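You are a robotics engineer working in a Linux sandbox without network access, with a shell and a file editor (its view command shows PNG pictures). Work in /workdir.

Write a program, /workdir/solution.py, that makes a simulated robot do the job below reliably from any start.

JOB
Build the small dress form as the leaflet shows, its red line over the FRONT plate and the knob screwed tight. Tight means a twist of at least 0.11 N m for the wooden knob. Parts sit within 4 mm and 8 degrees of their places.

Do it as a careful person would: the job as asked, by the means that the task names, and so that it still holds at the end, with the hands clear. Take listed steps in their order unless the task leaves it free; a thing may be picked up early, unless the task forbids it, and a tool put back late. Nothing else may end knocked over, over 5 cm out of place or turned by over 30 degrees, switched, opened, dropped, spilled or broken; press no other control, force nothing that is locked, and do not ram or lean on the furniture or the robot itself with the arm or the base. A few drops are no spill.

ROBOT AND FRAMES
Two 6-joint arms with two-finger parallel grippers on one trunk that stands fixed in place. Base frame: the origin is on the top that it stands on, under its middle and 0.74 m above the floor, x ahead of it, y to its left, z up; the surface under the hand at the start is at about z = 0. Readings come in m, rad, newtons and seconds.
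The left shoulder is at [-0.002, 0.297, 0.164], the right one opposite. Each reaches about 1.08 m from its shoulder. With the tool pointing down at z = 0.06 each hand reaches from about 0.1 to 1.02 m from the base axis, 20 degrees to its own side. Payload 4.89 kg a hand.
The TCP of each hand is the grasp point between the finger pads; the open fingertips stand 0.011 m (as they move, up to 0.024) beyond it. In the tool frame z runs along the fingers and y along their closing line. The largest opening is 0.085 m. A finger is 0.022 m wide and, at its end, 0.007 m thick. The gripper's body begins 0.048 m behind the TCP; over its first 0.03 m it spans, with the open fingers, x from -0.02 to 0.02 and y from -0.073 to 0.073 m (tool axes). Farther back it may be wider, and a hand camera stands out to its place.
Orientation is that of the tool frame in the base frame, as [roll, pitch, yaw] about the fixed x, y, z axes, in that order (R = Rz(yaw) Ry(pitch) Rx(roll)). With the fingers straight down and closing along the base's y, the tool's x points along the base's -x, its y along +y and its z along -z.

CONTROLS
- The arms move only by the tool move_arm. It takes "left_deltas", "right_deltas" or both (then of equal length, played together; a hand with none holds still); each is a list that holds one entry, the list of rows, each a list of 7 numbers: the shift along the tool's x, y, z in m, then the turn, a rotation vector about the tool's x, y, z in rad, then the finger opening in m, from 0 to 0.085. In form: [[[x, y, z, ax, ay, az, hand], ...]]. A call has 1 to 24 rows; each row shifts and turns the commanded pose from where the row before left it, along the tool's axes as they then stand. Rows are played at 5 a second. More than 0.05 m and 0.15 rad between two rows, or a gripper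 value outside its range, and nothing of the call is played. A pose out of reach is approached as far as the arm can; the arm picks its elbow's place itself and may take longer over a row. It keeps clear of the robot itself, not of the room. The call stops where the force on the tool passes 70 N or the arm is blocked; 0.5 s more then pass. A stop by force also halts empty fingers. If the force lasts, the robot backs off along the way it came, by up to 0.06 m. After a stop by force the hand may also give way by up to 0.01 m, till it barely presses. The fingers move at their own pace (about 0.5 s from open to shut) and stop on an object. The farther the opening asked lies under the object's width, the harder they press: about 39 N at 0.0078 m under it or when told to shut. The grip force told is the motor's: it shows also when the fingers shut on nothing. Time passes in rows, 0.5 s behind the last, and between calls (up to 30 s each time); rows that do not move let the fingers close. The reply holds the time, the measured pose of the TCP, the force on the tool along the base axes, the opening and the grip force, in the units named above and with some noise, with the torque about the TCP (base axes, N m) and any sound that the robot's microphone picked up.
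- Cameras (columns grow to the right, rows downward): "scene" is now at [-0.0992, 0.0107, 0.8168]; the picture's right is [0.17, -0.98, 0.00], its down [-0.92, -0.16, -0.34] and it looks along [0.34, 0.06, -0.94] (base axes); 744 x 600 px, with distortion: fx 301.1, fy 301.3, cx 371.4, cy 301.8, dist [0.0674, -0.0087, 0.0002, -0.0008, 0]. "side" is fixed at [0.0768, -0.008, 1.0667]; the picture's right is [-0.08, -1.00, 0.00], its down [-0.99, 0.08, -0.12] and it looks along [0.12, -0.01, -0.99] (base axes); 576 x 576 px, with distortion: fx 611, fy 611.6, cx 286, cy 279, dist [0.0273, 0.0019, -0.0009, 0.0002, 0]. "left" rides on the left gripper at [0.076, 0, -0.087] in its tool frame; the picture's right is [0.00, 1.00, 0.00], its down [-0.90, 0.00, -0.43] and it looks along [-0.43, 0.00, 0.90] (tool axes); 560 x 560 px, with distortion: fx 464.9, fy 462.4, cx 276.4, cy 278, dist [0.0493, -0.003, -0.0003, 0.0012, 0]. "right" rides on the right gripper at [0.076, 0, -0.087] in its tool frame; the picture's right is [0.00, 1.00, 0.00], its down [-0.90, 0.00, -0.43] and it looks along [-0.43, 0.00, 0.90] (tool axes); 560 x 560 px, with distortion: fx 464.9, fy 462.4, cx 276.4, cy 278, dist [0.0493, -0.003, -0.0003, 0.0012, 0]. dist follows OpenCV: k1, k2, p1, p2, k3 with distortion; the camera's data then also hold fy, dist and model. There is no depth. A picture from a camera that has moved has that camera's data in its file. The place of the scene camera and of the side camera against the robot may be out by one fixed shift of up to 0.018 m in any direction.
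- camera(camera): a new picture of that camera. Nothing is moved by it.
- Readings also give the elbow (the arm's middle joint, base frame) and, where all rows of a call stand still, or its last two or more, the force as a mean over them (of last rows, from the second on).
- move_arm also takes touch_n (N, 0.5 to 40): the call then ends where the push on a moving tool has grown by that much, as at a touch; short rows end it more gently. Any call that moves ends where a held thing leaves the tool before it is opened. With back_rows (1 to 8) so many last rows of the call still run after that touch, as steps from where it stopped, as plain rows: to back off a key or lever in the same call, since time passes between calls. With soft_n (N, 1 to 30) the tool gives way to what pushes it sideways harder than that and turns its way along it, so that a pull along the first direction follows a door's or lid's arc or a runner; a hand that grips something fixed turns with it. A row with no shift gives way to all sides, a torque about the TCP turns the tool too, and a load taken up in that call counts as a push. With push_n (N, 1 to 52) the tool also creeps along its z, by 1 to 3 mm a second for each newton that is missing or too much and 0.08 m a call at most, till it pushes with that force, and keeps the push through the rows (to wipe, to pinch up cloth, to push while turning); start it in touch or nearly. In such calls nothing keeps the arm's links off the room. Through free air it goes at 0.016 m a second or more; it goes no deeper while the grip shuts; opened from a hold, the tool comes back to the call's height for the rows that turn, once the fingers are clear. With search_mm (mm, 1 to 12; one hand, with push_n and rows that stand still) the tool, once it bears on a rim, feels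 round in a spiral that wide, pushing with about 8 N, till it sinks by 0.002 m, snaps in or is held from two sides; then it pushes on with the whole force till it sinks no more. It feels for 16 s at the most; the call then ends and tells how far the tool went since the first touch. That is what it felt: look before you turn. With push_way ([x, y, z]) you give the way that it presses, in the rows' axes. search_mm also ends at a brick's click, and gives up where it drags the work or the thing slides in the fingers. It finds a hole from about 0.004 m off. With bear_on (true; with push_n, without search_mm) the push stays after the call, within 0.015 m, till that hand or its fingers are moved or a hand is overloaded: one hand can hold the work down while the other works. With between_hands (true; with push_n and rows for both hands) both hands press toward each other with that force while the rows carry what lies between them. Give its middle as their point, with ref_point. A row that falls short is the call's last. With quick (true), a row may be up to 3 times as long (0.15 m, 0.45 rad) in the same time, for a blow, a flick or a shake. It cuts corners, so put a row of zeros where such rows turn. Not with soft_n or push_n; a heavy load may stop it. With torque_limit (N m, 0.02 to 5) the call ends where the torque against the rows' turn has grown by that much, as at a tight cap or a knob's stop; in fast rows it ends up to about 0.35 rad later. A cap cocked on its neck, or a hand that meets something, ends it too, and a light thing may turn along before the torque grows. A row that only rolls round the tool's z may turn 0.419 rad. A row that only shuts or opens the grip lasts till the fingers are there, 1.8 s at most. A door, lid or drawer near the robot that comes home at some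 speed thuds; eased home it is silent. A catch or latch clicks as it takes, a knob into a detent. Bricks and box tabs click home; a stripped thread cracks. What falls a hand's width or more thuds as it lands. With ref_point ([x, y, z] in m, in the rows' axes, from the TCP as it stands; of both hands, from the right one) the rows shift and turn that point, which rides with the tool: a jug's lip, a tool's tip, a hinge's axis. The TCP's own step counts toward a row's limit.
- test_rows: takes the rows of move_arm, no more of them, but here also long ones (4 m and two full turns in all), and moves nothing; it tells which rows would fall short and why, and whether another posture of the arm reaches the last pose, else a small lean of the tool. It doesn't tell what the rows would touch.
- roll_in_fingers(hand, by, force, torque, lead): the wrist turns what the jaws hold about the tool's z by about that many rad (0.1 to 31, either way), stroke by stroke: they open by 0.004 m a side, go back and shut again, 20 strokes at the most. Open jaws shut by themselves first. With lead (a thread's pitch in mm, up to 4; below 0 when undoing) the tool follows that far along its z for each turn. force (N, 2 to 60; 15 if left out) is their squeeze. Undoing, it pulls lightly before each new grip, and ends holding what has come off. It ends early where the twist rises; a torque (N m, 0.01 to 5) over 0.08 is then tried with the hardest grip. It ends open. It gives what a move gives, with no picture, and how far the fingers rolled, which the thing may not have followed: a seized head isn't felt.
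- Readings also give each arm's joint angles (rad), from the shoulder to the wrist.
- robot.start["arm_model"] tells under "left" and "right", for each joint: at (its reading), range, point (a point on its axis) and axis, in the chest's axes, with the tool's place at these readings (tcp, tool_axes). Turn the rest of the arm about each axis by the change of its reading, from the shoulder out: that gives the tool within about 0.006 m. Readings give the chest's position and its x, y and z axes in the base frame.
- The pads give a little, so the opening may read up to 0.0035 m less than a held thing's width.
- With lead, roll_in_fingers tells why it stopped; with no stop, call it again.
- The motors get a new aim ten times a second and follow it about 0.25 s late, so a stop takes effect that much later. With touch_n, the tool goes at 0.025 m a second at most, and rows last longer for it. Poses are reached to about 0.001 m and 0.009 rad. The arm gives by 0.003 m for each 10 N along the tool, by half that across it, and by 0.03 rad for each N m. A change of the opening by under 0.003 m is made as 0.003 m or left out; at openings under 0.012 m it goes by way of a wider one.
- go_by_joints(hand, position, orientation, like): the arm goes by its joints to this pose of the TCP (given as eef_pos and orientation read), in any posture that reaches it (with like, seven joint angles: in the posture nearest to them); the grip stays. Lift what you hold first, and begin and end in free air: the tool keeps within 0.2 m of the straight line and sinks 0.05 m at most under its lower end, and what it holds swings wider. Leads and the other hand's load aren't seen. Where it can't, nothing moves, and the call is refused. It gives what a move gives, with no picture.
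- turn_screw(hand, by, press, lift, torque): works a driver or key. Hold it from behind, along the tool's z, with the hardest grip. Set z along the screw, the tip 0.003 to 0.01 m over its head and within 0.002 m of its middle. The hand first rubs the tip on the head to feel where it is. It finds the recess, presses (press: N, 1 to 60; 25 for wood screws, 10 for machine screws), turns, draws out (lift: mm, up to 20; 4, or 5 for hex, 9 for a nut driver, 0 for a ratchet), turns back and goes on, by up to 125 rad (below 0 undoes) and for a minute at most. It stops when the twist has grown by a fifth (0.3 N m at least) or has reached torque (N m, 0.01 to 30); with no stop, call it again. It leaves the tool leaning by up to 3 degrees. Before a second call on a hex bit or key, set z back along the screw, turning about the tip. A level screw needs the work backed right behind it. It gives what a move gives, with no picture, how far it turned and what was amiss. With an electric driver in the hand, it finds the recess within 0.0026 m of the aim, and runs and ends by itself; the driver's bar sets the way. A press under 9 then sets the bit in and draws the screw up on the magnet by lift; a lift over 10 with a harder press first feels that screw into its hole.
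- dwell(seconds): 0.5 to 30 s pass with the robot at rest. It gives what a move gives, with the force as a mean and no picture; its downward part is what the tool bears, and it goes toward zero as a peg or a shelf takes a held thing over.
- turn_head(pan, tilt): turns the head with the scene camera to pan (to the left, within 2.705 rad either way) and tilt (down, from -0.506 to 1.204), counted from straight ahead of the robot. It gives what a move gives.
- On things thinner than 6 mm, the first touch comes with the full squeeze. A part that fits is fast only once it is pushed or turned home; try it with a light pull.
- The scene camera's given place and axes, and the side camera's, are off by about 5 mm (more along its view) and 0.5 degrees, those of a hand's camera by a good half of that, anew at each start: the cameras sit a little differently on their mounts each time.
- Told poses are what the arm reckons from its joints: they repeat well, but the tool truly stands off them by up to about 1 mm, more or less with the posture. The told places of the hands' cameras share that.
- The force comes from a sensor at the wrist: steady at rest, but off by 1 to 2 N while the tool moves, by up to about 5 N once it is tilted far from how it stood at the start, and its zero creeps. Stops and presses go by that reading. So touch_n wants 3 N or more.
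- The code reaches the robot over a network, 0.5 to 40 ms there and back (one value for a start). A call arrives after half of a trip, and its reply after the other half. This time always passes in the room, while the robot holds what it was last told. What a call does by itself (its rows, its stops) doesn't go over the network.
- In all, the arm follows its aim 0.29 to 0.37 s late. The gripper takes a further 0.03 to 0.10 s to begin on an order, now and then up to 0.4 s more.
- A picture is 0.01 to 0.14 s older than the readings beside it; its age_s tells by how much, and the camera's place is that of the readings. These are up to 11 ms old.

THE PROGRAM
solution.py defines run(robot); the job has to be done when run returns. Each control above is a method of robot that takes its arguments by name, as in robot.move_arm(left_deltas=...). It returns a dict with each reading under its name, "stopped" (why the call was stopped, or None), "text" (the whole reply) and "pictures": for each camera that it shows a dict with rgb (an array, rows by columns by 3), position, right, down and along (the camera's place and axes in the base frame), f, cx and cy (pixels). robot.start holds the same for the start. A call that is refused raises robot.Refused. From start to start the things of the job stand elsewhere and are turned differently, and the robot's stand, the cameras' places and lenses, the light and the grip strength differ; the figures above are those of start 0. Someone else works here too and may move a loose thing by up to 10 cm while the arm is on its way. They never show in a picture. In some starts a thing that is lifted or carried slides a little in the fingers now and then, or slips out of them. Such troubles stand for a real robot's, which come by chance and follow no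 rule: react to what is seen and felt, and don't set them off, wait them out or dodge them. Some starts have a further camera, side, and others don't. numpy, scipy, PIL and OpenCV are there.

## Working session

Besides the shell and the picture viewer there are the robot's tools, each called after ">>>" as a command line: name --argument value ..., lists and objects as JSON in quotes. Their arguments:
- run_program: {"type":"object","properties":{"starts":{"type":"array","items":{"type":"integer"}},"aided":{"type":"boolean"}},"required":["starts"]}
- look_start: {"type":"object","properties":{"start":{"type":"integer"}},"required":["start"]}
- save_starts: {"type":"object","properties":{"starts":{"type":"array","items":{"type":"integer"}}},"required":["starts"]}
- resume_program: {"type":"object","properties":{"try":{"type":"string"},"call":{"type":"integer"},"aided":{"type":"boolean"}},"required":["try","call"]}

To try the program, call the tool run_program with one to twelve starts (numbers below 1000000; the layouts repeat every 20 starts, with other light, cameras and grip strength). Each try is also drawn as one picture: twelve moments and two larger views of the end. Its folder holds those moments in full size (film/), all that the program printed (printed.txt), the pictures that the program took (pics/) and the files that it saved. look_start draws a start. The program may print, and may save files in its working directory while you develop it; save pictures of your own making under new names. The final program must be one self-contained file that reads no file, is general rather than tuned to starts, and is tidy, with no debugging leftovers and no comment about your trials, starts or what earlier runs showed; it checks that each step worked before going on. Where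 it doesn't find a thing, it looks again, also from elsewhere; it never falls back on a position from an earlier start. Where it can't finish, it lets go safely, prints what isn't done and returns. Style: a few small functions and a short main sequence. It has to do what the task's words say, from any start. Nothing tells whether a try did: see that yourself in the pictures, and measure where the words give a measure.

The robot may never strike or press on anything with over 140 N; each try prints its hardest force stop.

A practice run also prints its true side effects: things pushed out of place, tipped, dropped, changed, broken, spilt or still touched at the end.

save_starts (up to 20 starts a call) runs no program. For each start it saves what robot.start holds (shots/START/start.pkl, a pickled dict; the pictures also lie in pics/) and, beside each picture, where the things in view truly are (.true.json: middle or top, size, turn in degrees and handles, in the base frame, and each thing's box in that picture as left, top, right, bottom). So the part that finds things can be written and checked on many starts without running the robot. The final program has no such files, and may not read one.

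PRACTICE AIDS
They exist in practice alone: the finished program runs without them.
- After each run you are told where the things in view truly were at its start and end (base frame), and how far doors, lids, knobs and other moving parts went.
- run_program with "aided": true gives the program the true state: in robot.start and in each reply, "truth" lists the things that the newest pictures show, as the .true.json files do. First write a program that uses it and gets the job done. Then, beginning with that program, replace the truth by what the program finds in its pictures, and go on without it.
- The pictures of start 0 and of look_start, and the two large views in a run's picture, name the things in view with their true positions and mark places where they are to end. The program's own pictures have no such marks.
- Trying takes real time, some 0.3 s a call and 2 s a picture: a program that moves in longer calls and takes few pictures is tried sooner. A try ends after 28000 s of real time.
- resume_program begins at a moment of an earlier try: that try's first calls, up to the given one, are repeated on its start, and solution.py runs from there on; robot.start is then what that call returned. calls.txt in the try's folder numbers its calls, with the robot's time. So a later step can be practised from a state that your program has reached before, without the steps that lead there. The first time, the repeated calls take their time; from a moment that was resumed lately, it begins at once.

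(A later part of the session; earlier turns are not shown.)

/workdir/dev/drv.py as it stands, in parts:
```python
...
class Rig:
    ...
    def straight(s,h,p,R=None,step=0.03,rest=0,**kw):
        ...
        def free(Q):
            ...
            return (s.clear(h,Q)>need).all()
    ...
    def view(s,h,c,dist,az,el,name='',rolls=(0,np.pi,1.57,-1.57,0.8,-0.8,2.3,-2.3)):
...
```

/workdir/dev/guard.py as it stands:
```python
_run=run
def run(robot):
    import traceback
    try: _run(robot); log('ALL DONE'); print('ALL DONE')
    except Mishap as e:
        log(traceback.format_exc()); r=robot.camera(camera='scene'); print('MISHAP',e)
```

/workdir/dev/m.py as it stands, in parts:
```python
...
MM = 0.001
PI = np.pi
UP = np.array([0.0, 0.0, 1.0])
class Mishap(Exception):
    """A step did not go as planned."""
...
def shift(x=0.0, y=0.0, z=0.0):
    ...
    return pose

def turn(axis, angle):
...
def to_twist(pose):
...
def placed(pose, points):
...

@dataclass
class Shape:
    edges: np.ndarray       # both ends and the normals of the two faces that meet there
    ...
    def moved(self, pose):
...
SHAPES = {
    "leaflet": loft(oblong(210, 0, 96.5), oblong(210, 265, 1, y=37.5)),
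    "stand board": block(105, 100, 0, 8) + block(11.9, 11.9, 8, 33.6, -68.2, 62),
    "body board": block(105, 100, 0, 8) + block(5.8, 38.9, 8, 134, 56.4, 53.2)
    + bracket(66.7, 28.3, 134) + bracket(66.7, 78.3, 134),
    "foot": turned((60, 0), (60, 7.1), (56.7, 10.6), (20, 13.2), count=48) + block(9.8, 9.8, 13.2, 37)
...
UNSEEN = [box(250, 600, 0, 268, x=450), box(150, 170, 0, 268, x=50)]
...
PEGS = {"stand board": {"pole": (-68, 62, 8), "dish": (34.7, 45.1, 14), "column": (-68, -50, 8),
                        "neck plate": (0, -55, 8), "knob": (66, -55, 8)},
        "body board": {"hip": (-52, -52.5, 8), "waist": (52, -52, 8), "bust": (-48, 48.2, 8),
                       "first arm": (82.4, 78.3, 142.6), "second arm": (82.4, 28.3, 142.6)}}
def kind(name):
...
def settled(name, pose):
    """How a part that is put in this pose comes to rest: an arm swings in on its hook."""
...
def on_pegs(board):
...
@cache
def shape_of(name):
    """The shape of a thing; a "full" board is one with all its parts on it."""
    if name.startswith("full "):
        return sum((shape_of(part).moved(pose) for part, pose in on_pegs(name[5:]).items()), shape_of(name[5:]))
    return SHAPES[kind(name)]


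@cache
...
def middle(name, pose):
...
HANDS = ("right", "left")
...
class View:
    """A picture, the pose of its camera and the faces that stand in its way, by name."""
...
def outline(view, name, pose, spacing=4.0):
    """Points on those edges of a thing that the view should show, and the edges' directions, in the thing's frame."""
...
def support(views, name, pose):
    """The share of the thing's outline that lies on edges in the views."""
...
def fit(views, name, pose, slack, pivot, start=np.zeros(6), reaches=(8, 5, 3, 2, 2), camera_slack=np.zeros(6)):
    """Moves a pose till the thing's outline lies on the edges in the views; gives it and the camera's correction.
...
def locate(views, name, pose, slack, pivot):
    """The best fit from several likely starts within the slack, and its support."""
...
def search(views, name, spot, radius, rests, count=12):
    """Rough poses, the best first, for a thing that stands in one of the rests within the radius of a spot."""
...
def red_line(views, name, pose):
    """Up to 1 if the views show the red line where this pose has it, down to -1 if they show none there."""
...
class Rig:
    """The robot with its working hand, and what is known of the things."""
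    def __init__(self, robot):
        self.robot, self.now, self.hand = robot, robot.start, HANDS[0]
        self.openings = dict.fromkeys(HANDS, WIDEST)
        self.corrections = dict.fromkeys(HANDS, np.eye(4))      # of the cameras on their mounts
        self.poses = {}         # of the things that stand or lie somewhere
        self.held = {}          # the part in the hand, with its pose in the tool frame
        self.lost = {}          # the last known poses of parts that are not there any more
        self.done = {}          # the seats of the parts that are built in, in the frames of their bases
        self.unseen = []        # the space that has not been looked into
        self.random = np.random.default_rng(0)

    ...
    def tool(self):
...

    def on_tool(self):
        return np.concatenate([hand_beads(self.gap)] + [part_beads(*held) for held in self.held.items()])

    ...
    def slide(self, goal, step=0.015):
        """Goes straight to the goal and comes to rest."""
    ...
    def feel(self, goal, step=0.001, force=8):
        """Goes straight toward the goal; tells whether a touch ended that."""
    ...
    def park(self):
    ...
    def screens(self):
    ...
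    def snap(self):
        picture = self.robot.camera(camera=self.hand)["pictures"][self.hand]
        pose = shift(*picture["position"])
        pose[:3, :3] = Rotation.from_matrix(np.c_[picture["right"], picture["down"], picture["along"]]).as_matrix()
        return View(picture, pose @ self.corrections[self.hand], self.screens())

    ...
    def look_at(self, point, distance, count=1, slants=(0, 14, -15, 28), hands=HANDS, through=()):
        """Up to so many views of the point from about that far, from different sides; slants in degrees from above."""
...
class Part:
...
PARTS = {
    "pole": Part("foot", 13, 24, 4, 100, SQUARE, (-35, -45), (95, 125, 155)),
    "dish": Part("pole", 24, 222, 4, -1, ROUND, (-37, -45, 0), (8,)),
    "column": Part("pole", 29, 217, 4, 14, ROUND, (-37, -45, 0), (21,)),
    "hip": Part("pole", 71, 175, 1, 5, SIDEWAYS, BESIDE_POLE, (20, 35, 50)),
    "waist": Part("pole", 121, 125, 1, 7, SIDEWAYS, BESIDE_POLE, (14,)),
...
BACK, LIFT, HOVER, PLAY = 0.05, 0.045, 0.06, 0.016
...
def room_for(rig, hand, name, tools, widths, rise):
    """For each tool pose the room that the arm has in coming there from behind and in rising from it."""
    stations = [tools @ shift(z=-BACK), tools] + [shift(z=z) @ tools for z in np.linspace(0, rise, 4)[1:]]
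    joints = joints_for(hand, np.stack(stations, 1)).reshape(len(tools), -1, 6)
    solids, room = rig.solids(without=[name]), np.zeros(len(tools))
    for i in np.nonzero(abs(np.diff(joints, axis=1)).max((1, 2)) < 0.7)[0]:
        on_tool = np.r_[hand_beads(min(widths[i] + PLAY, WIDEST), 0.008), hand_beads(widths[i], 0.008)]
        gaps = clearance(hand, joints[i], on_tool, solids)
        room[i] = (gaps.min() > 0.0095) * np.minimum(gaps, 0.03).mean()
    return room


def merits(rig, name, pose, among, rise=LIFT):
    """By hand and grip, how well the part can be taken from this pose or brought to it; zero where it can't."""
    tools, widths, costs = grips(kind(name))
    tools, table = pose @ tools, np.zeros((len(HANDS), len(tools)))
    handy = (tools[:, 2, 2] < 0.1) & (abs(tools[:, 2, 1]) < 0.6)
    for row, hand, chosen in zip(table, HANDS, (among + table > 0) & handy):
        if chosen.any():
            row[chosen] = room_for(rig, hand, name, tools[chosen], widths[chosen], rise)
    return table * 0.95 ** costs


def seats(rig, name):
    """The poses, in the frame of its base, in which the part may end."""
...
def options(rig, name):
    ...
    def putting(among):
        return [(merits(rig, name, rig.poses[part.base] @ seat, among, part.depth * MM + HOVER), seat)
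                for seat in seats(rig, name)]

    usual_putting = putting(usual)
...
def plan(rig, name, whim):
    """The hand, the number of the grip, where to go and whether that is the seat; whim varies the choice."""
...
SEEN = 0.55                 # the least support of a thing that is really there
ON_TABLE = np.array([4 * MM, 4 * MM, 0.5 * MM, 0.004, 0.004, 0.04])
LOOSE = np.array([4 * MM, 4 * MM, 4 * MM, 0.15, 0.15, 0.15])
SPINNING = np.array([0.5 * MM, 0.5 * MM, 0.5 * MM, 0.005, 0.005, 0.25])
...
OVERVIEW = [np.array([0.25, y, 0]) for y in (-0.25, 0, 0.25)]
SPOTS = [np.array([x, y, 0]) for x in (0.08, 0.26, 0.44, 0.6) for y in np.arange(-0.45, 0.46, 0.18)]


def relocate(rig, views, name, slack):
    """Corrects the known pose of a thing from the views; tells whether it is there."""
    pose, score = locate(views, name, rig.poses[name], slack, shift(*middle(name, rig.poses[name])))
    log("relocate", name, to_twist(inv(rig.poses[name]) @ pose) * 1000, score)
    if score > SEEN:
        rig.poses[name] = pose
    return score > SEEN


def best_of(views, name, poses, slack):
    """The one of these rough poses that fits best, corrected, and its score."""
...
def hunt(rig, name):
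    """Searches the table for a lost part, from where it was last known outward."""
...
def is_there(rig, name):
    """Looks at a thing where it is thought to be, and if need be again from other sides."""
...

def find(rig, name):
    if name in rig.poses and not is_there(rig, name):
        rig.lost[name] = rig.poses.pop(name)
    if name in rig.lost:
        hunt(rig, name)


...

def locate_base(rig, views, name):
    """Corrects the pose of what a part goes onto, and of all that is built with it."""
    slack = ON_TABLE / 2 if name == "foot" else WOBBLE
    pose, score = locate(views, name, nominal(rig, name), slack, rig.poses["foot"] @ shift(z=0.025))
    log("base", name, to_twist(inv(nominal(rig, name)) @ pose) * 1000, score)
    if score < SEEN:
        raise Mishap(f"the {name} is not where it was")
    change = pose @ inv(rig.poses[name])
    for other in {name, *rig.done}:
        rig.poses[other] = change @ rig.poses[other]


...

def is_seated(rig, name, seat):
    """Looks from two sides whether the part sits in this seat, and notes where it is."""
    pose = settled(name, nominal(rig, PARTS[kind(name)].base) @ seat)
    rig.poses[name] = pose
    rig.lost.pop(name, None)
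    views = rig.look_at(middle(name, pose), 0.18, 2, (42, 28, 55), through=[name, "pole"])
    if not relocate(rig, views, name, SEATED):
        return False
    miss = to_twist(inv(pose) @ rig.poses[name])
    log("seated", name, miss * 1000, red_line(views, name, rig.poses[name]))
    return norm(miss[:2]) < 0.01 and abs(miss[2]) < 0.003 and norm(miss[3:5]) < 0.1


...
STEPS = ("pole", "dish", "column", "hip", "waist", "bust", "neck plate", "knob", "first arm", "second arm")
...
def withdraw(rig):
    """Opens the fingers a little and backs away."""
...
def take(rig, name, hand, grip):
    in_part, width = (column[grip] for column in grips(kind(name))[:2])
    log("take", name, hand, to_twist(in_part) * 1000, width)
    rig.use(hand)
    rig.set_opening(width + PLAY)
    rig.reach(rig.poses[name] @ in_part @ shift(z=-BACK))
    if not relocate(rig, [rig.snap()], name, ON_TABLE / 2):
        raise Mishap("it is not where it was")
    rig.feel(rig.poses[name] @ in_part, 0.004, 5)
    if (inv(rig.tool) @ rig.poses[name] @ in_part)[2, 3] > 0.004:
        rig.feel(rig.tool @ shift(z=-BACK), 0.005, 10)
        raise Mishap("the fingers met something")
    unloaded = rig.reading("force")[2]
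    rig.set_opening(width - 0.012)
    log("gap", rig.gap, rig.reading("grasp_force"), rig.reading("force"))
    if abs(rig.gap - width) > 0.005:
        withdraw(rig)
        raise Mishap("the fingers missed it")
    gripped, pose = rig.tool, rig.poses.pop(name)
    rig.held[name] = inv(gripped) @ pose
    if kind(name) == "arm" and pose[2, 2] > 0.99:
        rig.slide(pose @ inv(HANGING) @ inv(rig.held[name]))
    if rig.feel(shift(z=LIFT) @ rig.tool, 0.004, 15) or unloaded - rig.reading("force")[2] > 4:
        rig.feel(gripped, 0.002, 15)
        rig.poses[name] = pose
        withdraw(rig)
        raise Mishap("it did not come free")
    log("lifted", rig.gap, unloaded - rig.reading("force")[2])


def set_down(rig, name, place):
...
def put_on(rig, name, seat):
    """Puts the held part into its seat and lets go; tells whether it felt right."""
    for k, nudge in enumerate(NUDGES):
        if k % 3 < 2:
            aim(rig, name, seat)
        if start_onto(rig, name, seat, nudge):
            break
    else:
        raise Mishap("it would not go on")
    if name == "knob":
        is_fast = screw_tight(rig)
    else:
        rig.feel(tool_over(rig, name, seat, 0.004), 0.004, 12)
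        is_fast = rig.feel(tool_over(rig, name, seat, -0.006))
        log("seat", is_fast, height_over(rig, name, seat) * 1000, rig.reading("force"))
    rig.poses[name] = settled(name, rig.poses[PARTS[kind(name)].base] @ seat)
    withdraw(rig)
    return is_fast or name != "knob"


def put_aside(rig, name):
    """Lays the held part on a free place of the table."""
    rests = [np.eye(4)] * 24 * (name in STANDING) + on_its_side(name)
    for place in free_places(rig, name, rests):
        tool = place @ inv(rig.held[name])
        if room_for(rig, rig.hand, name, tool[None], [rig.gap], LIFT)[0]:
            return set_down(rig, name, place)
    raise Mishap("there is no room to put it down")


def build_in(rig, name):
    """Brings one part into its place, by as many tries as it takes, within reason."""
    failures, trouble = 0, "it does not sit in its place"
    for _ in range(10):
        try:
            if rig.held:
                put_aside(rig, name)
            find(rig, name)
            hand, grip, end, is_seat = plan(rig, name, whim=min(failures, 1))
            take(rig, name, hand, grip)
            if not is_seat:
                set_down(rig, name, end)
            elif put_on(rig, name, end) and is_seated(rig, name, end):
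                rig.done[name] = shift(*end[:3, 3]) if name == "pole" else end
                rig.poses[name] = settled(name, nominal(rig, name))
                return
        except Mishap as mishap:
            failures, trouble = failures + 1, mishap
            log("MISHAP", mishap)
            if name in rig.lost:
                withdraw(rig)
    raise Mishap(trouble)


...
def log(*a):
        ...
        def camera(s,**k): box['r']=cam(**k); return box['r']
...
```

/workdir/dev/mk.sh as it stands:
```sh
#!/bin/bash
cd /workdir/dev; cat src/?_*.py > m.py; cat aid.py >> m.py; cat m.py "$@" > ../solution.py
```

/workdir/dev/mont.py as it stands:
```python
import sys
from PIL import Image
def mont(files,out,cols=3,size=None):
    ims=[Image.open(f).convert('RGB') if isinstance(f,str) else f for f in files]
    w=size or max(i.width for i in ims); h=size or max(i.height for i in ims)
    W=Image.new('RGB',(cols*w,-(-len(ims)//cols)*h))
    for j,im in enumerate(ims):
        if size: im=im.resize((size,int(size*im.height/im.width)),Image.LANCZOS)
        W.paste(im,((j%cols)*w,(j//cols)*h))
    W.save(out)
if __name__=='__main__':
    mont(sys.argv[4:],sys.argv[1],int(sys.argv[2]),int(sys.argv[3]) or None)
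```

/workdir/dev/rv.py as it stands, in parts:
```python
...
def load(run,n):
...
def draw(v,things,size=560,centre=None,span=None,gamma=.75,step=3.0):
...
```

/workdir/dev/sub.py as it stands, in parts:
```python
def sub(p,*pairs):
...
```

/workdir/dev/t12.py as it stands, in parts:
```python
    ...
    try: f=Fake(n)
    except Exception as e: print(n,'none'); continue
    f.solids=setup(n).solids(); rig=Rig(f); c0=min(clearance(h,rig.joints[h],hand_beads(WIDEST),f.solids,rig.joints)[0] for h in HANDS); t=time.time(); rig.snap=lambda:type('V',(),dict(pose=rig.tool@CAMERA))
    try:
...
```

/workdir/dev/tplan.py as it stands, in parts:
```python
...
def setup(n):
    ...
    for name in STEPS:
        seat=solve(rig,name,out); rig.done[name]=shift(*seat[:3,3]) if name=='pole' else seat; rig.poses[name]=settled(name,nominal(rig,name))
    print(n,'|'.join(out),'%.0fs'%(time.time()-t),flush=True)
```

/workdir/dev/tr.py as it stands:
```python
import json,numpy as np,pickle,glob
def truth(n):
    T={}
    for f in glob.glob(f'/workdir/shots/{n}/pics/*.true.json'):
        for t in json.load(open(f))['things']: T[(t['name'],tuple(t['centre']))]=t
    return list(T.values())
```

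```bash
cd /workdir/dev; export OMP_NUM_THREADS=1; cat > t16.py <<'E'
import sys; A=sys.argv[1:]; sys.argv=['x']
from rv import *
from tplan import setup
ims=[]
for s in A:
    views=[load(f'13.{s}',n)['view'] for n in (1,2,3)]; P=setup(int(s)).poses; name='leaflet'; T=P[name]
    f=fit(views,name,T,3*ON_TABLE*[1,1,0,0,0,1],T,reaches=(14,9,6,4,2.5,2))[0]
    print(s,'%.2f'%support(views,name,f),to_twist(inv(T)@f)*1000,[len(outline(v,name,f)[0]) for v in views],end=' ')
    out=[]
    for pose in search(views,name,np.array([.4,0,0]),0.25,[np.eye(4)],6):
        g=fit(views,name,pose,3*ON_TABLE*[1,1,0,0,0,1],pose,reaches=(14,9,6,4,2.5,2))[0]; e=to_twist(inv(T)@g); out.append('%.2f %.0fmm %.0fd'%(support(views,name,g),norm(e[:2])*1000,np.degrees(e[5])))
    print(out)
    if len(ims)<6: ims+=[draw(v,{name:f},430) for v in views]
mont(ims,'../pics/a.png',3)
E
python3 t16.py 0 7 2 3 5 8 10 11 12 13 14
```

```text
0 0.82 [ 4.662  3.259  0.     0.     0.    -2.22 ] [157, 180, 141] ['0.82 6mm 0d', '0.65 11mm 2d', '0.57 4mm -4d', '0.39 39mm -13d', '0.35 65mm -17d', '0.53 15mm 7d']
7 0.77 [-3.527 -0.825  0.     0.     0.    11.053] [139, 309, 190] ['0.77 4mm 1d', '0.64 5mm -1d', '0.53 1mm 6d', '0.49 4mm 178d', '0.35 23mm 13d', '0.37 46mm 166d']
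2 0.81 [-7.361 -0.684  0.     0.     0.    13.865] [140, 209, 197] ['0.85 7mm 0d', '0.59 3mm 4d', '0.84 7mm 0d', '0.46 13mm 176d', '0.38 34mm 11d', '0.47 6mm -179d']
3 0.81 [0.718 2.906 0.    0.    0.    8.632] [167, 176, 140] ['0.68 5mm -1d', '0.82 4mm 1d', '0.82 4mm 1d', '0.46 4mm -5d', '0.34 8mm -179d', '0.32 24mm 174d']
5 0.89 [-4.131  4.506  0.     0.     0.    -0.155] [134, 202, 164] ['0.90 6mm -0d', '0.90 6mm -0d', '0.90 6mm -0d', '0.39 7mm 176d', '0.30 19mm 11d', '0.34 16mm 180d']
8 0.77 [-4.43  -3.105  0.     0.     0.    -5.792] [159, 207, 116] ['0.77 5mm -0d', '0.77 5mm -0d', '0.41 33mm 179d', '0.49 10mm -5d', '0.27 39mm 13d', '0.25 103mm -172d']
10 0.78 [2.766 0.792 0.    0.    0.    3.889] [119, 215, 206] ['0.78 3mm 0d', '0.78 3mm 0d', '0.51 3mm 4d', '0.41 3mm -178d', '0.37 25mm 176d', '0.32 30mm -172d']
11 0.82 [ 2.261  1.497  0.     0.     0.    -2.654] [143, 196, 166] ['0.83 3mm -0d', '0.83 2mm -0d', '0.52 3mm 6d', '0.42 11mm 177d', '0.34 20mm -171d', '0.36 19mm -11d']
12 0.79 [ 3.981  0.02   0.     0.     0.    -2.789] [129, 172, 128] ['0.67 12mm -0d', '0.80 4mm -0d', '0.40 20mm -7d', '0.42 7mm 179d', '0.35 34mm -15d', '0.37 8mm 8d']
13 0.93 [ 0.523 -0.133  0.     0.     0.     9.025] [127, 139, 159] ['0.93 1mm 1d', '0.93 1mm 1d', '0.93 1mm 1d', '0.38 17mm -179d', '0.33 20mm 175d', '0.34 18mm -175d']
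14 0.93 [-2.845  1.809  0.     0.     0.     0.821] [140, 183, 142] ['0.93 3mm 0d', '0.93 3mm 0d', '0.93 3mm 0d', '0.47 15mm 178d', '0.38 11mm -177d', '0.35 12mm 172d']
```

View /workdir/pics/a.png

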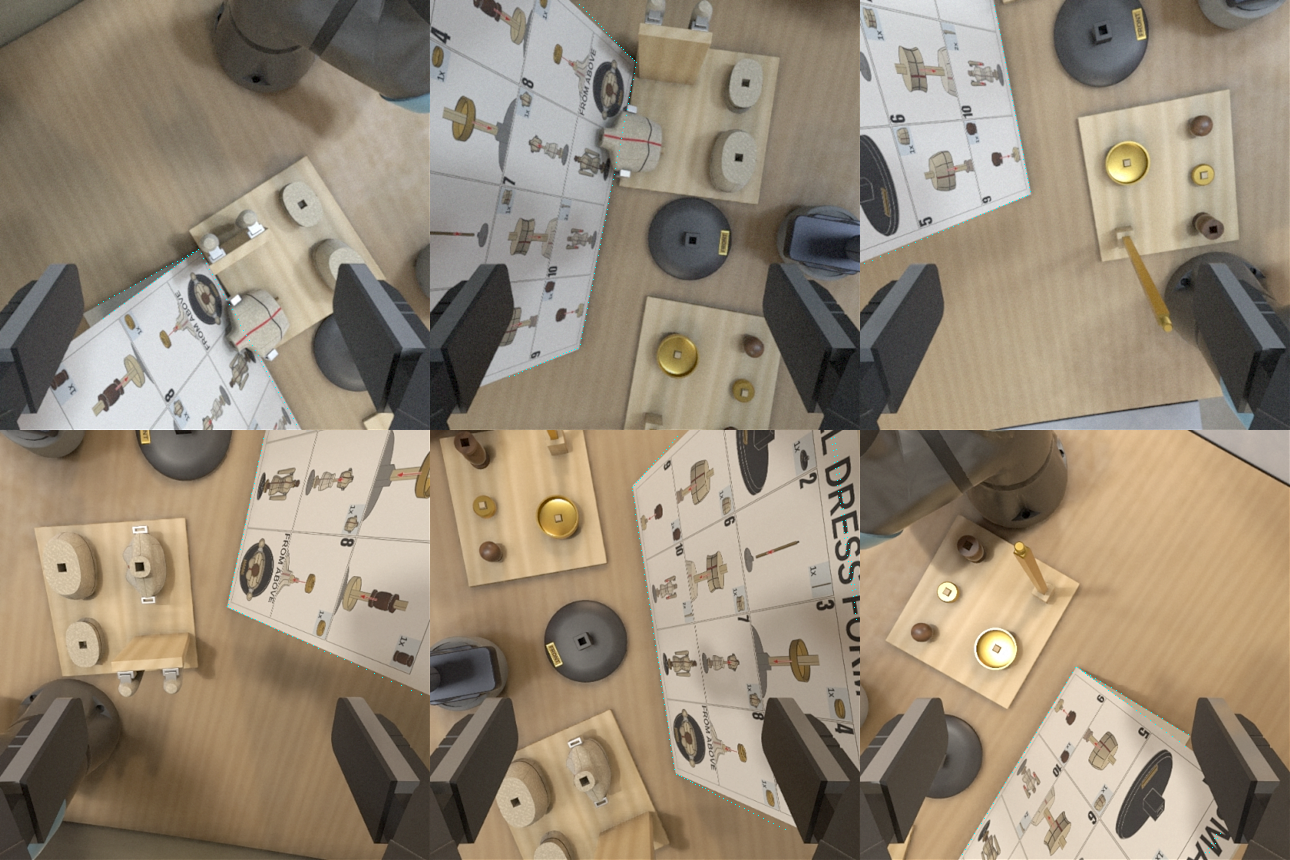

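```bash
cd /workdir/dev; export OMP_NUM_THREADS=1; python3 - <<'E'
from sub import sub
sub('src/b_shapes.py',
('@dataclass\nclass Shape:','@dataclass(eq=False)\nclass Shape:'),
('''@cache
def shape_of(name):
    """The shape of a thing; a "full" board is one with all its parts on it."""
    if name.startswith("full "):
        return sum((shape_of(part).moved(pose) for part, pose in on_pegs(name[5:]).items()), shape_of(name[5:]))
    return SHAPES[kind(name)]
''','''def shape_of(name):
    """A thing goes by its name; a group of things by its shape."""
    return name if isinstance(name, Shape) else SHAPES[kind(name)]
'''))
sub('src/e_rig.py',
('''        self.done = {}          # the seats of the parts that are built in, in the frames of their bases
''','''        self.done = {}          # the parts that are built in, with their poses in the foot's frame
        self.loads = {"leaflet": {}, **{board: on_pegs(board) for board in PEGS}, "foot": self.done}
'''),
('''    def on_tool(self):''','''    def place(self, carrier, pose):
        """Notes where the leaflet, a board or the foot is, and with it all that it carries."""
        self.poses.update({carrier: pose, **{name: pose @ place for name, place in self.loads[carrier].items()}})

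    def laden(self, carrier):
        return sum((shape_of(name).moved(place) for name, place in self.loads[carrier].items()), shape_of(carrier))

    def remove(self, name):
        """Notes that a part has left its place, and gives the pose that it had."""
        for load in self.loads.values():
            load.pop(name, None)
        return self.poses.pop(name)

    def on_tool(self):'''),
("self.corrections = dict.fromkeys(HANDS, np.eye(4))      # of the cameras on their mounts","self.corrections = {}   # of the cameras on their mounts"),
("pose @ self.corrections[self.hand], self.screens())","pose @ self.corrections.get(self.hand, np.eye(4)), self.screens())"))
s=open('src/g_find.py').read()
a=s.index('def find(rig, name)'); b=s.index('def locate_base')
s=s[:a]+'''def seek(rig, views, carrier, least):
    """Finds the leaflet, a board or the foot in views from above; tells whether it is there."""
    views = [View(view.picture, view.pose, {"fingers": view.screens["fingers"]}) for view in views]
    shape, found = rig.laden(carrier), []
    for spot in REGIONS:
        poses = search(views, shape, spot, 0.15, [np.eye(4)], 4)
        found.append(best_of(views, shape, poses, 3 * UPRIGHT))
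        if found[-1][1] > 0.78:
            break
    pose, score = max(found, key=lambda item: item[1])
    log("seek", carrier, to_twist(pose) * 1000, np.array([item[1] for item in found]))
    if score > least:
        rig.place(carrier, pose)
    return score > least


def calibrate(rig, hand):
    """Finds how the hand's camera sits on its mount, from views of the foot from several sides."""
    foot = rig.poses["foot"]
    views = rig.look_at(placed(foot, 0.03 * UP), 0.16, 4, (28, 0, 14, -15, 40), [hand], ["foot"])
    rig.poses["foot"], rig.corrections[hand] = fit(views, "foot", foot, UPRIGHT, foot, reaches=(20, 14, 10, 7, 5, 3, 2),
                                                   camera_slack=[3 * MM] * 3 + [0.006] * 3)
    log("calibrate", hand, len(views), to_twist(rig.corrections[hand]) * 1000, to_twist(rig.poses["foot"]) * 1000)


def look_over(rig, carrier):
    """Looks more closely at a board or the foot, and searches for the parts that are missing on it."""
    shape, pose = rig.laden(carrier), rig.poses[carrier]
    views = rig.look_at(middle(carrier, pose), 0.3, 2, (14, 0, 28, -15), through=rig.poses)
    bare = [View(view.picture, view.pose, {"fingers": view.screens["fingers"]}) for view in views]
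    fits = [locate(bare, shape, pose @ turn("z", k * PI / 2), UPRIGHT, pose) for k in range(4 if carrier == "foot" else 1)]
    log("look over", carrier, np.array([f[1] for f in fits]), to_twist(inv(pose) @ fits[0][0]) * 1000)
    rig.place(carrier, max(fits, key=lambda item: item[1])[0])
    for name in PEGS.get(carrier, ()):
        if name in rig.loads[carrier] and not (relocate(rig, views, name, ON_TABLE / 3, 0.65) or is_there(rig, name)):
            rig.lost[name] = rig.remove(name)
            hunt(rig, name)


def survey(rig):
    """Finds everything on the table, and looks closely at what is new or has been moved."""
    views, missing, before = [], list(rig.loads), dict(rig.poses)
    for slants, least in (((0, 14, -15), SEEN + 0.1), ((28, 14), SEEN)):
        views += [view for spot in OVERVIEW for view in rig.look_at(spot, 0.52, 1, slants, through=rig.poses)]
        missing = [carrier for carrier in missing if not seek(rig, views, carrier, least)]
        if not missing:
            break
    else:
        raise Mishap(f"the {missing[0]} is nowhere to be seen")
    rig.unseen = []
    for hand in sorted(set(HANDS) - set(rig.corrections), key=lambda hand: hand != rig.hand):
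        calibrate(rig, hand)
    for carrier in ("foot", *PEGS):
        if carrier in before and norm(to_twist(inv(before[carrier]) @ rig.poses[carrier]) / UPRIGHT.clip(MM)) < 1.5:
            rig.poses.update({name: before[name] for name in (carrier, *rig.loads[carrier])})
        else:
            look_over(rig, carrier)


def find(rig, name):
    """Makes sure where a part is, even if it has fallen or been moved."""
    if name in rig.poses and not is_there(rig, name):
        survey(rig)
        if not is_there(rig, name):
            rig.lost[name] = rig.remove(name)
    if name in rig.lost:
        hunt(rig, name)


def clear_the_view(rig):
    """Raises each hand over everything on the table, draws it out from under the shelf and parks it."""
    rig.unseen = UNSEEN
    for rig.hand in sorted(HANDS, key=lambda hand: rig.now[f"{hand}_eef_pos"][0]):
        for x in (0.58, 0.33):
            rig.slide(shift(min(x - rig.tool[0, 3], 0), 0, max(0.295 - rig.tool[2, 3], 0)) @ rig.tool, 0.02)
        rig.park()


def nominal(rig, name):
    """Where the foot or a built-in part is if the pole stands straight."""
    return rig.poses["foot"] @ rig.done.get(name, np.eye(4))


'''+s[b:]
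open('src/g_find.py','w').write(s)
sub('src/g_find.py',
('''def relocate(rig, views, name, slack):''','''def relocate(rig, views, name, slack, least=SEEN):'''),
('''    if score > SEEN:
        rig.poses[name] = pose
    return score > SEEN
''','''    if score > least:
        rig.poses[name] = pose
    return score > least
'''),
('ON_TABLE = np.array([4 * MM, 4 * MM, 0.5 * MM, 0.004, 0.004, 0.04])\n','UPRIGHT = np.array([4 * MM, 4 * MM, 0, 0, 0, 0.04])\nON_TABLE = np.array([4 * MM, 4 * MM, 0.5 * MM, 0.004, 0.004, 0.04])\n'),
('SPOTS = [','REGIONS = [np.array([x, y, 0]) for x in (0.15, 0.4) for y in (0, 0.28, -0.28)]\nSPOTS = ['),
('''def is_seated(rig, name, seat):
    """Looks from two sides whether the part sits in this seat, and notes where it is."""
    pose = settled(name, nominal(rig, PARTS[kind(name)].base) @ seat)
    rig.poses[name] = pose
    rig.lost.pop(name, None)
''','''def is_seated(rig, name, pose):
    """Looks from two sides whether the part sits in this pose, and notes where it is."""
    rig.poses[name] = pose
    rig.lost.pop(name, None)
'''),
('''    return norm(miss[:2]) < 0.01 and abs(miss[2]) < 0.003 and norm(miss[3:5]) < 0.1
''','''    if red_line(views, name, rig.poses[name]) < -0.5:
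        rig.poses[name] = rig.poses[name] @ turn("z", PI)
        return False
    return norm(miss[:2]) < 0.01 and abs(miss[2]) < 0.003 and norm(miss[3:5]) < 0.1
'''))
sub('src/f_plan.py',
('''def merits(rig, name, pose, among, rise=LIFT):
    """By hand and grip, how well the part can be taken from this pose or brought to it; zero where it can't."""
''','''def rise_from(rig, name, pose):
    """How far a part has to be lifted from this pose to be free."""
    part = PARTS[kind(name)]
    on_base = any(norm((rig.poses[part.base] @ seat - pose)[:2, 3]) < 0.012 for seat in seats(rig, name))
    return part.depth * MM + HOVER if on_base else LIFT


def merits(rig, name, pose, among):
    """By hand and grip, how well the part can be taken from this pose or brought to it; zero where it can't."""
'''),
("widths[chosen], rise)","widths[chosen], rise_from(rig, name, pose))"),
('''        return [(merits(rig, name, rig.poses[part.base] @ seat, among, part.depth * MM + HOVER), seat)
                for seat in seats(rig, name)]
''','''        return [(merits(rig, name, rig.poses[part.base] @ seat, among), seat) for seat in seats(rig, name)]
'''))
sub('src/h_job.py',
("gripped, pose = rig.tool, rig.poses.pop(name)","gripped, pose = rig.tool, rig.remove(name)"),
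("if rig.feel(shift(z=LIFT) @ rig.tool, 0.004, 15) or","if rig.feel(shift(z=rise_from(rig, name, pose)) @ rig.tool, 0.004, 15) or"),
('''    rig.poses[name] = settled(name, rig.poses[PARTS[kind(name)].base] @ seat)
    withdraw(rig)
    return is_fast or name != "knob"
''','''    rig.poses[name] = settled(name, rig.poses[PARTS[kind(name)].base] @ seat)
    withdraw(rig)
    if not is_fast and name == "knob":
        raise Mishap("it would not screw tight")
'''),
('"""Puts the held part into its seat and lets go; tells whether it felt right."""','"""Puts the held part into its seat and lets go."""'))
s=open('src/h_job.py').read()
a=s.index('def build_in')
s=s[:a]+'''def bring(rig, name, failures):
    """Takes the part a stage on; gives the seat if it has come there."""
    if rig.held:
        for seat in seats(rig, name) if failures % 2 else ():
            pose = rig.poses[PARTS[kind(name)].base] @ seat
            if room_for(rig, rig.hand, name, [pose @ inv(rig.held[name])], [rig.gap], rise_from(rig, name, pose))[0]:
                return put_on(rig, name, seat)
        put_aside(rig, name)
    find(rig, name)
    hand, grip, end, is_seat = plan(rig, name, whim=min(failures, 1))
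    take(rig, name, hand, grip)
    return put_on(rig, name, end) if is_seat else set_down(rig, name, end)


def confirm(rig, name, seat):
    """Looks whether the part sits in its seat, and if so counts it as built in."""
    base = PARTS[kind(name)].base
    place = rig.done.get(base, np.eye(4)) @ settled(name, seat)
    if not is_seated(rig, name, rig.poses["foot"] @ place):
        raise Mishap("it does not sit in its place")
    rig.done[name] = shift(*place[:3, 3]) if name == "pole" else place
    rig.poses[name] = nominal(rig, name)


def build_in(rig, name):
    """Brings one part into its place, by as many tries as it takes, within reason."""
    failures, trouble = 0, "it can't be turned the right way up"
    for _ in range(12):
        try:
            if failures and name not in rig.lost:
                survey(rig)
            seat = bring(rig, name, failures)
            if seat is not None:
                return confirm(rig, name, seat)
        except Mishap as mishap:
            failures, trouble = failures + 1, mishap
            log("MISHAP", mishap)
            if name in rig.lost:
                withdraw(rig)
    raise Mishap(f"the {name}: {trouble}")


def run(robot):
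    rig = Rig(robot)
    clear_the_view(rig)
    survey(rig)
    for name in STEPS:
        log("=====", name, rig.now["time"])
        build_in(rig, name)
    rig.park()
'''
open('src/h_job.py','w').write(s)
sub('src/h_job.py',('''        raise Mishap("it would not screw tight")
''','''        raise Mishap("it would not screw tight")
    return seat
'''))
sub('src/f_plan.py',("    stations = [tools @ shift(z=-BACK), tools]","    tools = np.array(tools)\n    stations = [tools @ shift(z=-BACK), tools]"))
sub('src/h_job.py',("name, tool[None], [rig.gap]","name, [tool], [rig.gap]"))
sub('tplan.py',("rig.done[name]=shift(*seat[:3,3]) if name=='pole' else seat; rig.poses[name]=settled(name,nominal(rig,name))","rig.done[name]=shift(*seat[:3,3]) if name=='pole' else rig.done[PARTS[kind(name)].base]@settled(name,seat); rig.poses[name]=nominal(rig,name)"))
sub('guard.py',("    except Mishap as e:\n        log(traceback.format_exc()); r=robot.camera(camera='scene'); print('MISHAP',e)","    except Exception as e:\n        log(traceback.format_exc()); r=robot.camera(camera='scene'); print('MISHAP',repr(e))"))
E
./mk.sh guard.py; cat > t15.py <<'E'
import sys; A=sys.argv[1:]; sys.argv=['x']
from rv import *
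from tplan import setup
import m
for s in A:
    views=[load(f'13.{s}',n)['view'] for n in (1,2,3)]; true=setup(int(s)); P=true.poses; rig=Rig(true.robot); out=[]
    for name in rig.loads:
        box=[]; m.log=lambda *a:box.append(a[-1]); t=time.time(); ok=seek(rig,views,name,.65); e=to_twist(inv(P[name])@rig.poses[name]) if ok else np.zeros(6)
        out.append('%s %s %.0fmm %.0fd %s %.0fs'%(name[:4],ok,norm(e[:2])*1000,np.degrees(e[5]),np.round(box[0],2),time.time()-t))
    print(s,' | '.join(out),flush=True)
E
(python3 t15.py 0 2 3 5 7 > o1.txt 2>&1 &); python3 t15.py 8 10 11 12 13 14; cat o1.txt; python3 tplan.py 4
```

```text
8 leaf True 5mm -0d [0.33 0.35 0.33 0.77 0.22 0.56] 5s | stan True 5mm -1d [0.33 0.86] 4s | body True 6mm -0d [0.24 0.47 0.77 0.35 0.24 0.31] 15s | foot True 5mm 1d [0.85] 1s
10 leaf True 3mm 0d [0.37 0.39 0.36 0.78] 5s | stan True 3mm 0d [0.39 0.9 ] 6s | body True 3mm -0d [0.38 0.54 0.85] 10s | foot True 3mm 2d [0.92] 2s
11 leaf True 3mm -0d [0.38 0.37 0.34 0.83] 6s | stan True 3mm 0d [0.32 0.86] 5s | body True 3mm 1d [0.32 0.54 0.92] 9s | foot True 4mm 1d [0.92] 1s
12 leaf True 4mm -0d [0.37 0.36 0.4  0.8 ] 4s | stan True 3mm -0d [0.33 0.91] 5s | body True 2mm 0d [0.32 0.52 0.86] 9s | foot True 4mm 1d [0.91] 1s
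13 leaf True 1mm 1d [0.29 0.3  0.41 0.93] 5s | stan True 3mm 0d [0.27 0.9 ] 4s | body True 2mm -0d [0.31 0.5  0.32 0.39 0.41 0.8 ] 15s | foot True 3mm -1d [0.91] 1s
14 leaf True 3mm 0d [0.37 0.39 0.35 0.93] 5s | stan True 3mm 0d [0.35 0.98] 5s | body True 3mm -0d [0.31 0.57 0.94] 7s | foot True 3mm 1d [0.96] 1s
0 leaf True 6mm 0d [0.36 0.36 0.47 0.82] 4s | stan True 5mm 0d [0.41 0.94] 4s | body True 6mm 0d [0.41 0.55 0.7  0.46 0.38 0.47] 16s | foot True 6mm -1d [0.92] 1s
2 leaf True 7mm 0d [0.38 0.36 0.36 0.85] 5s | stan True 6mm 0d [0.37 0.81] 5s | body True 6mm 0d [0.35 0.53 0.83] 9s | foot True 6mm -1d [0.89] 1s
3 leaf True 4mm 1d [0.3  0.33 0.42 0.82] 5s | stan True 4mm 1d [0.3  0.91] 5s | body True 4mm 1d [0.29 0.48 0.85] 7s | foot True 4mm 1d [0.9] 1s
5 leaf True 6mm -0d [0.32 0.35 0.29 0.9 ] 5s | stan True 3mm 0d [0.32 0.92] 6s | body True 4mm -0d [0.41 0.52 0.78] 8s | foot True 4mm -2d [0.89] 1s
7 leaf True 4mm 1d [0.43 0.31 0.29 0.77 0.58 0.61] 7s | stan True 3mm 0d [0.44 0.93] 4s | body True 3mm 0d [0.38 0.52 0.86] 7s | foot True 4mm -2d [0.95] 1s
4 pole r180/-35|dish r348/-37|colu l78/-37|hip l272/15 >0.33,0.41|hip l265/-36|wais r272/-45|bust l272/0|neck l56/-12|knob l348/0|firs l77/0|seco l257/0 17s
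```

```bash
cd /workdir/dev; ./mk.sh guard.py; python3 -m pyflakes ../solution.py 2>/dev/null | head; grep -c truth ../solution.py
```

```text
1
```

>>> run_program --starts '[8,13,19]' --aided true

```text
start 8: the program ran to its end; ended at 1717 s after 529 calls; force stops 0; side effects: none; picture: runs/014_start8/film.png
truly, at the start (base frame, m): iron foot middle [0.146, -0.027, 0.019], turned -79.0 degrees; square pole middle [0.179, 0.298, 0.131], turned -94.0 degrees; pin dish middle [0.154, 0.196, 0.021], turned -94.0 degrees; wooden column middle [0.067, 0.306, 0.029], turned -94.0 degrees; hip piece middle [0.106, -0.187, 0.033], turned -97.0 degrees; waist piece middle [0.092, -0.29, 0.022], turned -99.0 degrees; bust piece middle [0.199, -0.202, 0.046], turned -97.0 degrees; neck plate middle [0.057, 0.238, 0.013], turned -94.0 degrees; arm middle [0.17, -0.324, 0.083], turned -97.0 degrees; arm middle [0.22, -0.329, 0.083], turned -97.0 degrees; wooden knob middle [0.052, 0.173, 0.022], turned -94.0 degrees; dress form leaflet middle [0.396, -0.032, 0.133], turned -103.0 degrees; body parts board middle [0.15, -0.245, 0.067], turned -97.0 degrees
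truly, at the end (base frame, m): iron foot middle [0.146, -0.027, 0.019], turned -79.0 degrees; square pole middle [0.146, -0.026, 0.135], turned -79.0 degrees; pin dish middle [0.147, -0.027, 0.044], turned -169.0 degrees; wooden column middle [0.147, -0.027, 0.063], turned 11.0 degrees; hip piece middle [0.148, -0.026, 0.109], turned -79.0 degrees; waist piece middle [0.146, -0.026, 0.148], turned -79.0 degrees; bust piece middle [0.143, -0.026, 0.2], turned -79.0 degrees; neck plate middle [0.146, -0.025, 0.243], turned -79.0 degrees; arm middle [0.171, -0.325, 0.083], turned -96.0 degrees; arm middle [0.22, -0.331, 0.083], turned -96.0 degrees; wooden knob middle [0.052, 0.173, 0.022], turned -94.0 degrees; dress form leaflet middle [0.397, -0.032, 0.133], turned -103.0 degrees; body parts board middle [0.151, -0.247, 0.067], turned -96.0 degrees; stand parts board middle [0.112, 0.234, 0.017], turned -94.0 degrees
MISHAP Mishap('the neck plate: no grip suits')

start 13: the program ran to its end; ended at 2641 s after 827 calls; force stops 0; side effects: none; picture: runs/014_start13/film.png
truly, at the start (base frame, m): iron foot middle [0.151, -0.006, 0.019], turned -118.0 degrees; square pole middle [0.182, 0.303, 0.131], turned -90.0 degrees; pin dish middle [0.166, 0.2, 0.021], turned -90.0 degrees; hip piece middle [0.25, -0.274, 0.033], turned -63.0 degrees; waist piece middle [0.296, -0.367, 0.022], turned -63.0 degrees; bust piece middle [0.337, -0.234, 0.046], turned -62.0 degrees; neck plate middle [0.066, 0.234, 0.013], turned -90.0 degrees; arm middle [0.378, -0.352, 0.083], turned -63.0 degrees; arm middle [0.422, -0.33, 0.083], turned -63.0 degrees; wooden knob middle [0.066, 0.168, 0.022], turned -90.0 degrees; body parts board middle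 [0.318, -0.297, 0.067], turned -63.0 degrees; dress form leaflet middle [0.417, 0.046, 0.133], turned -77.0 degrees
truly, at the end (base frame, m): iron foot middle [0.151, -0.006, 0.019], turned -118.0 degrees; square pole middle [0.152, -0.006, 0.135], turned -117.0 degrees; pin dish middle [0.151, -0.005, 0.044], turned 62.0 degrees; wooden column middle [0.152, -0.006, 0.063], turned 63.0 degrees; hip piece middle [0.152, -0.006, 0.109], turned -117.0 degrees; waist piece middle [0.151, -0.006, 0.148], turned -117.0 degrees; bust piece middle [0.148, -0.004, 0.2], turned -117.0 degrees; neck plate middle [0.066, 0.234, 0.013], turned -90.0 degrees; arm middle [0.378, -0.352, 0.083], turned -63.0 degrees; arm middle [0.422, -0.33, 0.083], turned -63.0 degrees; wooden knob middle [0.066, 0.168, 0.022], turned -90.0 degrees; stand parts board middle [0.121, 0.234, 0.017], turned -90.0 degrees; dress form leaflet middle [0.417, 0.046, 0.133], turned -77.0 degrees; body parts board middle [0.318, -0.297, 0.067], turned -63.0 degrees
MISHAP Mishap('the neck plate: no grip suits')

start 19: the program ran to its end; ended at 1606 s after 488 calls; force stops 0; side effects: none; picture: runs/014_start19/film.png
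truly, at the start (base frame, m): iron foot middle [0.182, 0.011, 0.019], turned -113.0 degrees; square pole middle [0.231, 0.293, 0.131], turned -90.0 degrees; pin dish middle [0.214, 0.19, 0.021], turned -90.0 degrees; wooden column middle [0.119, 0.293, 0.029], turned -90.0 degrees; hip piece middle [0.109, -0.16, 0.033], turned -101.0 degrees; waist piece middle [0.087, -0.262, 0.022], turned -101.0 degrees; bust piece middle [0.202, -0.183, 0.046], turned -101.0 degrees; neck plate middle [0.114, 0.225, 0.013], turned -90.0 degrees; arm middle [0.161, -0.302, 0.083], turned -101.0 degrees; arm middle [0.21, -0.311, 0.083], turned -101.0 degrees; wooden knob middle [0.114, 0.159, 0.022], turned -90.0 degrees; dress form leaflet middle [0.454, 0.028, 0.133], turned -98.0 degrees
truly, at the end (base frame, m): iron foot middle [0.182, 0.011, 0.019], turned -113.0 degrees; square pole middle [0.184, 0.011, 0.135], turned -113.0 degrees; pin dish middle [0.182, 0.011, 0.044], turned -113.0 degrees; wooden column middle [0.183, 0.011, 0.063], turned -113.0 degrees; hip piece middle [0.185, 0.01, 0.109], turned -113.0 degrees; waist piece middle [0.184, 0.011, 0.148], turned -111.0 degrees; bust piece middle [0.283, -0.041, 0.02], turned -155.0 degrees; neck plate middle [0.114, 0.225, 0.013], turned -90.0 degrees; arm middle [0.161, -0.301, 0.083], turned -101.0 degrees; arm middle [0.21, -0.311, 0.083], turned -101.0 degrees; wooden knob middle [0.114, 0.159, 0.022], turned -90.0 degrees; dress form leaflet middle [0.455, 0.028, 0.133], turned -98.0 degrees; body parts board middle [0.149, -0.221, 0.067], turned -101.0 degrees; stand parts board middle [0.169, 0.225, 0.017], turned -90.0 degrees
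MISHAP Mishap('the bust: no grip suits')
```

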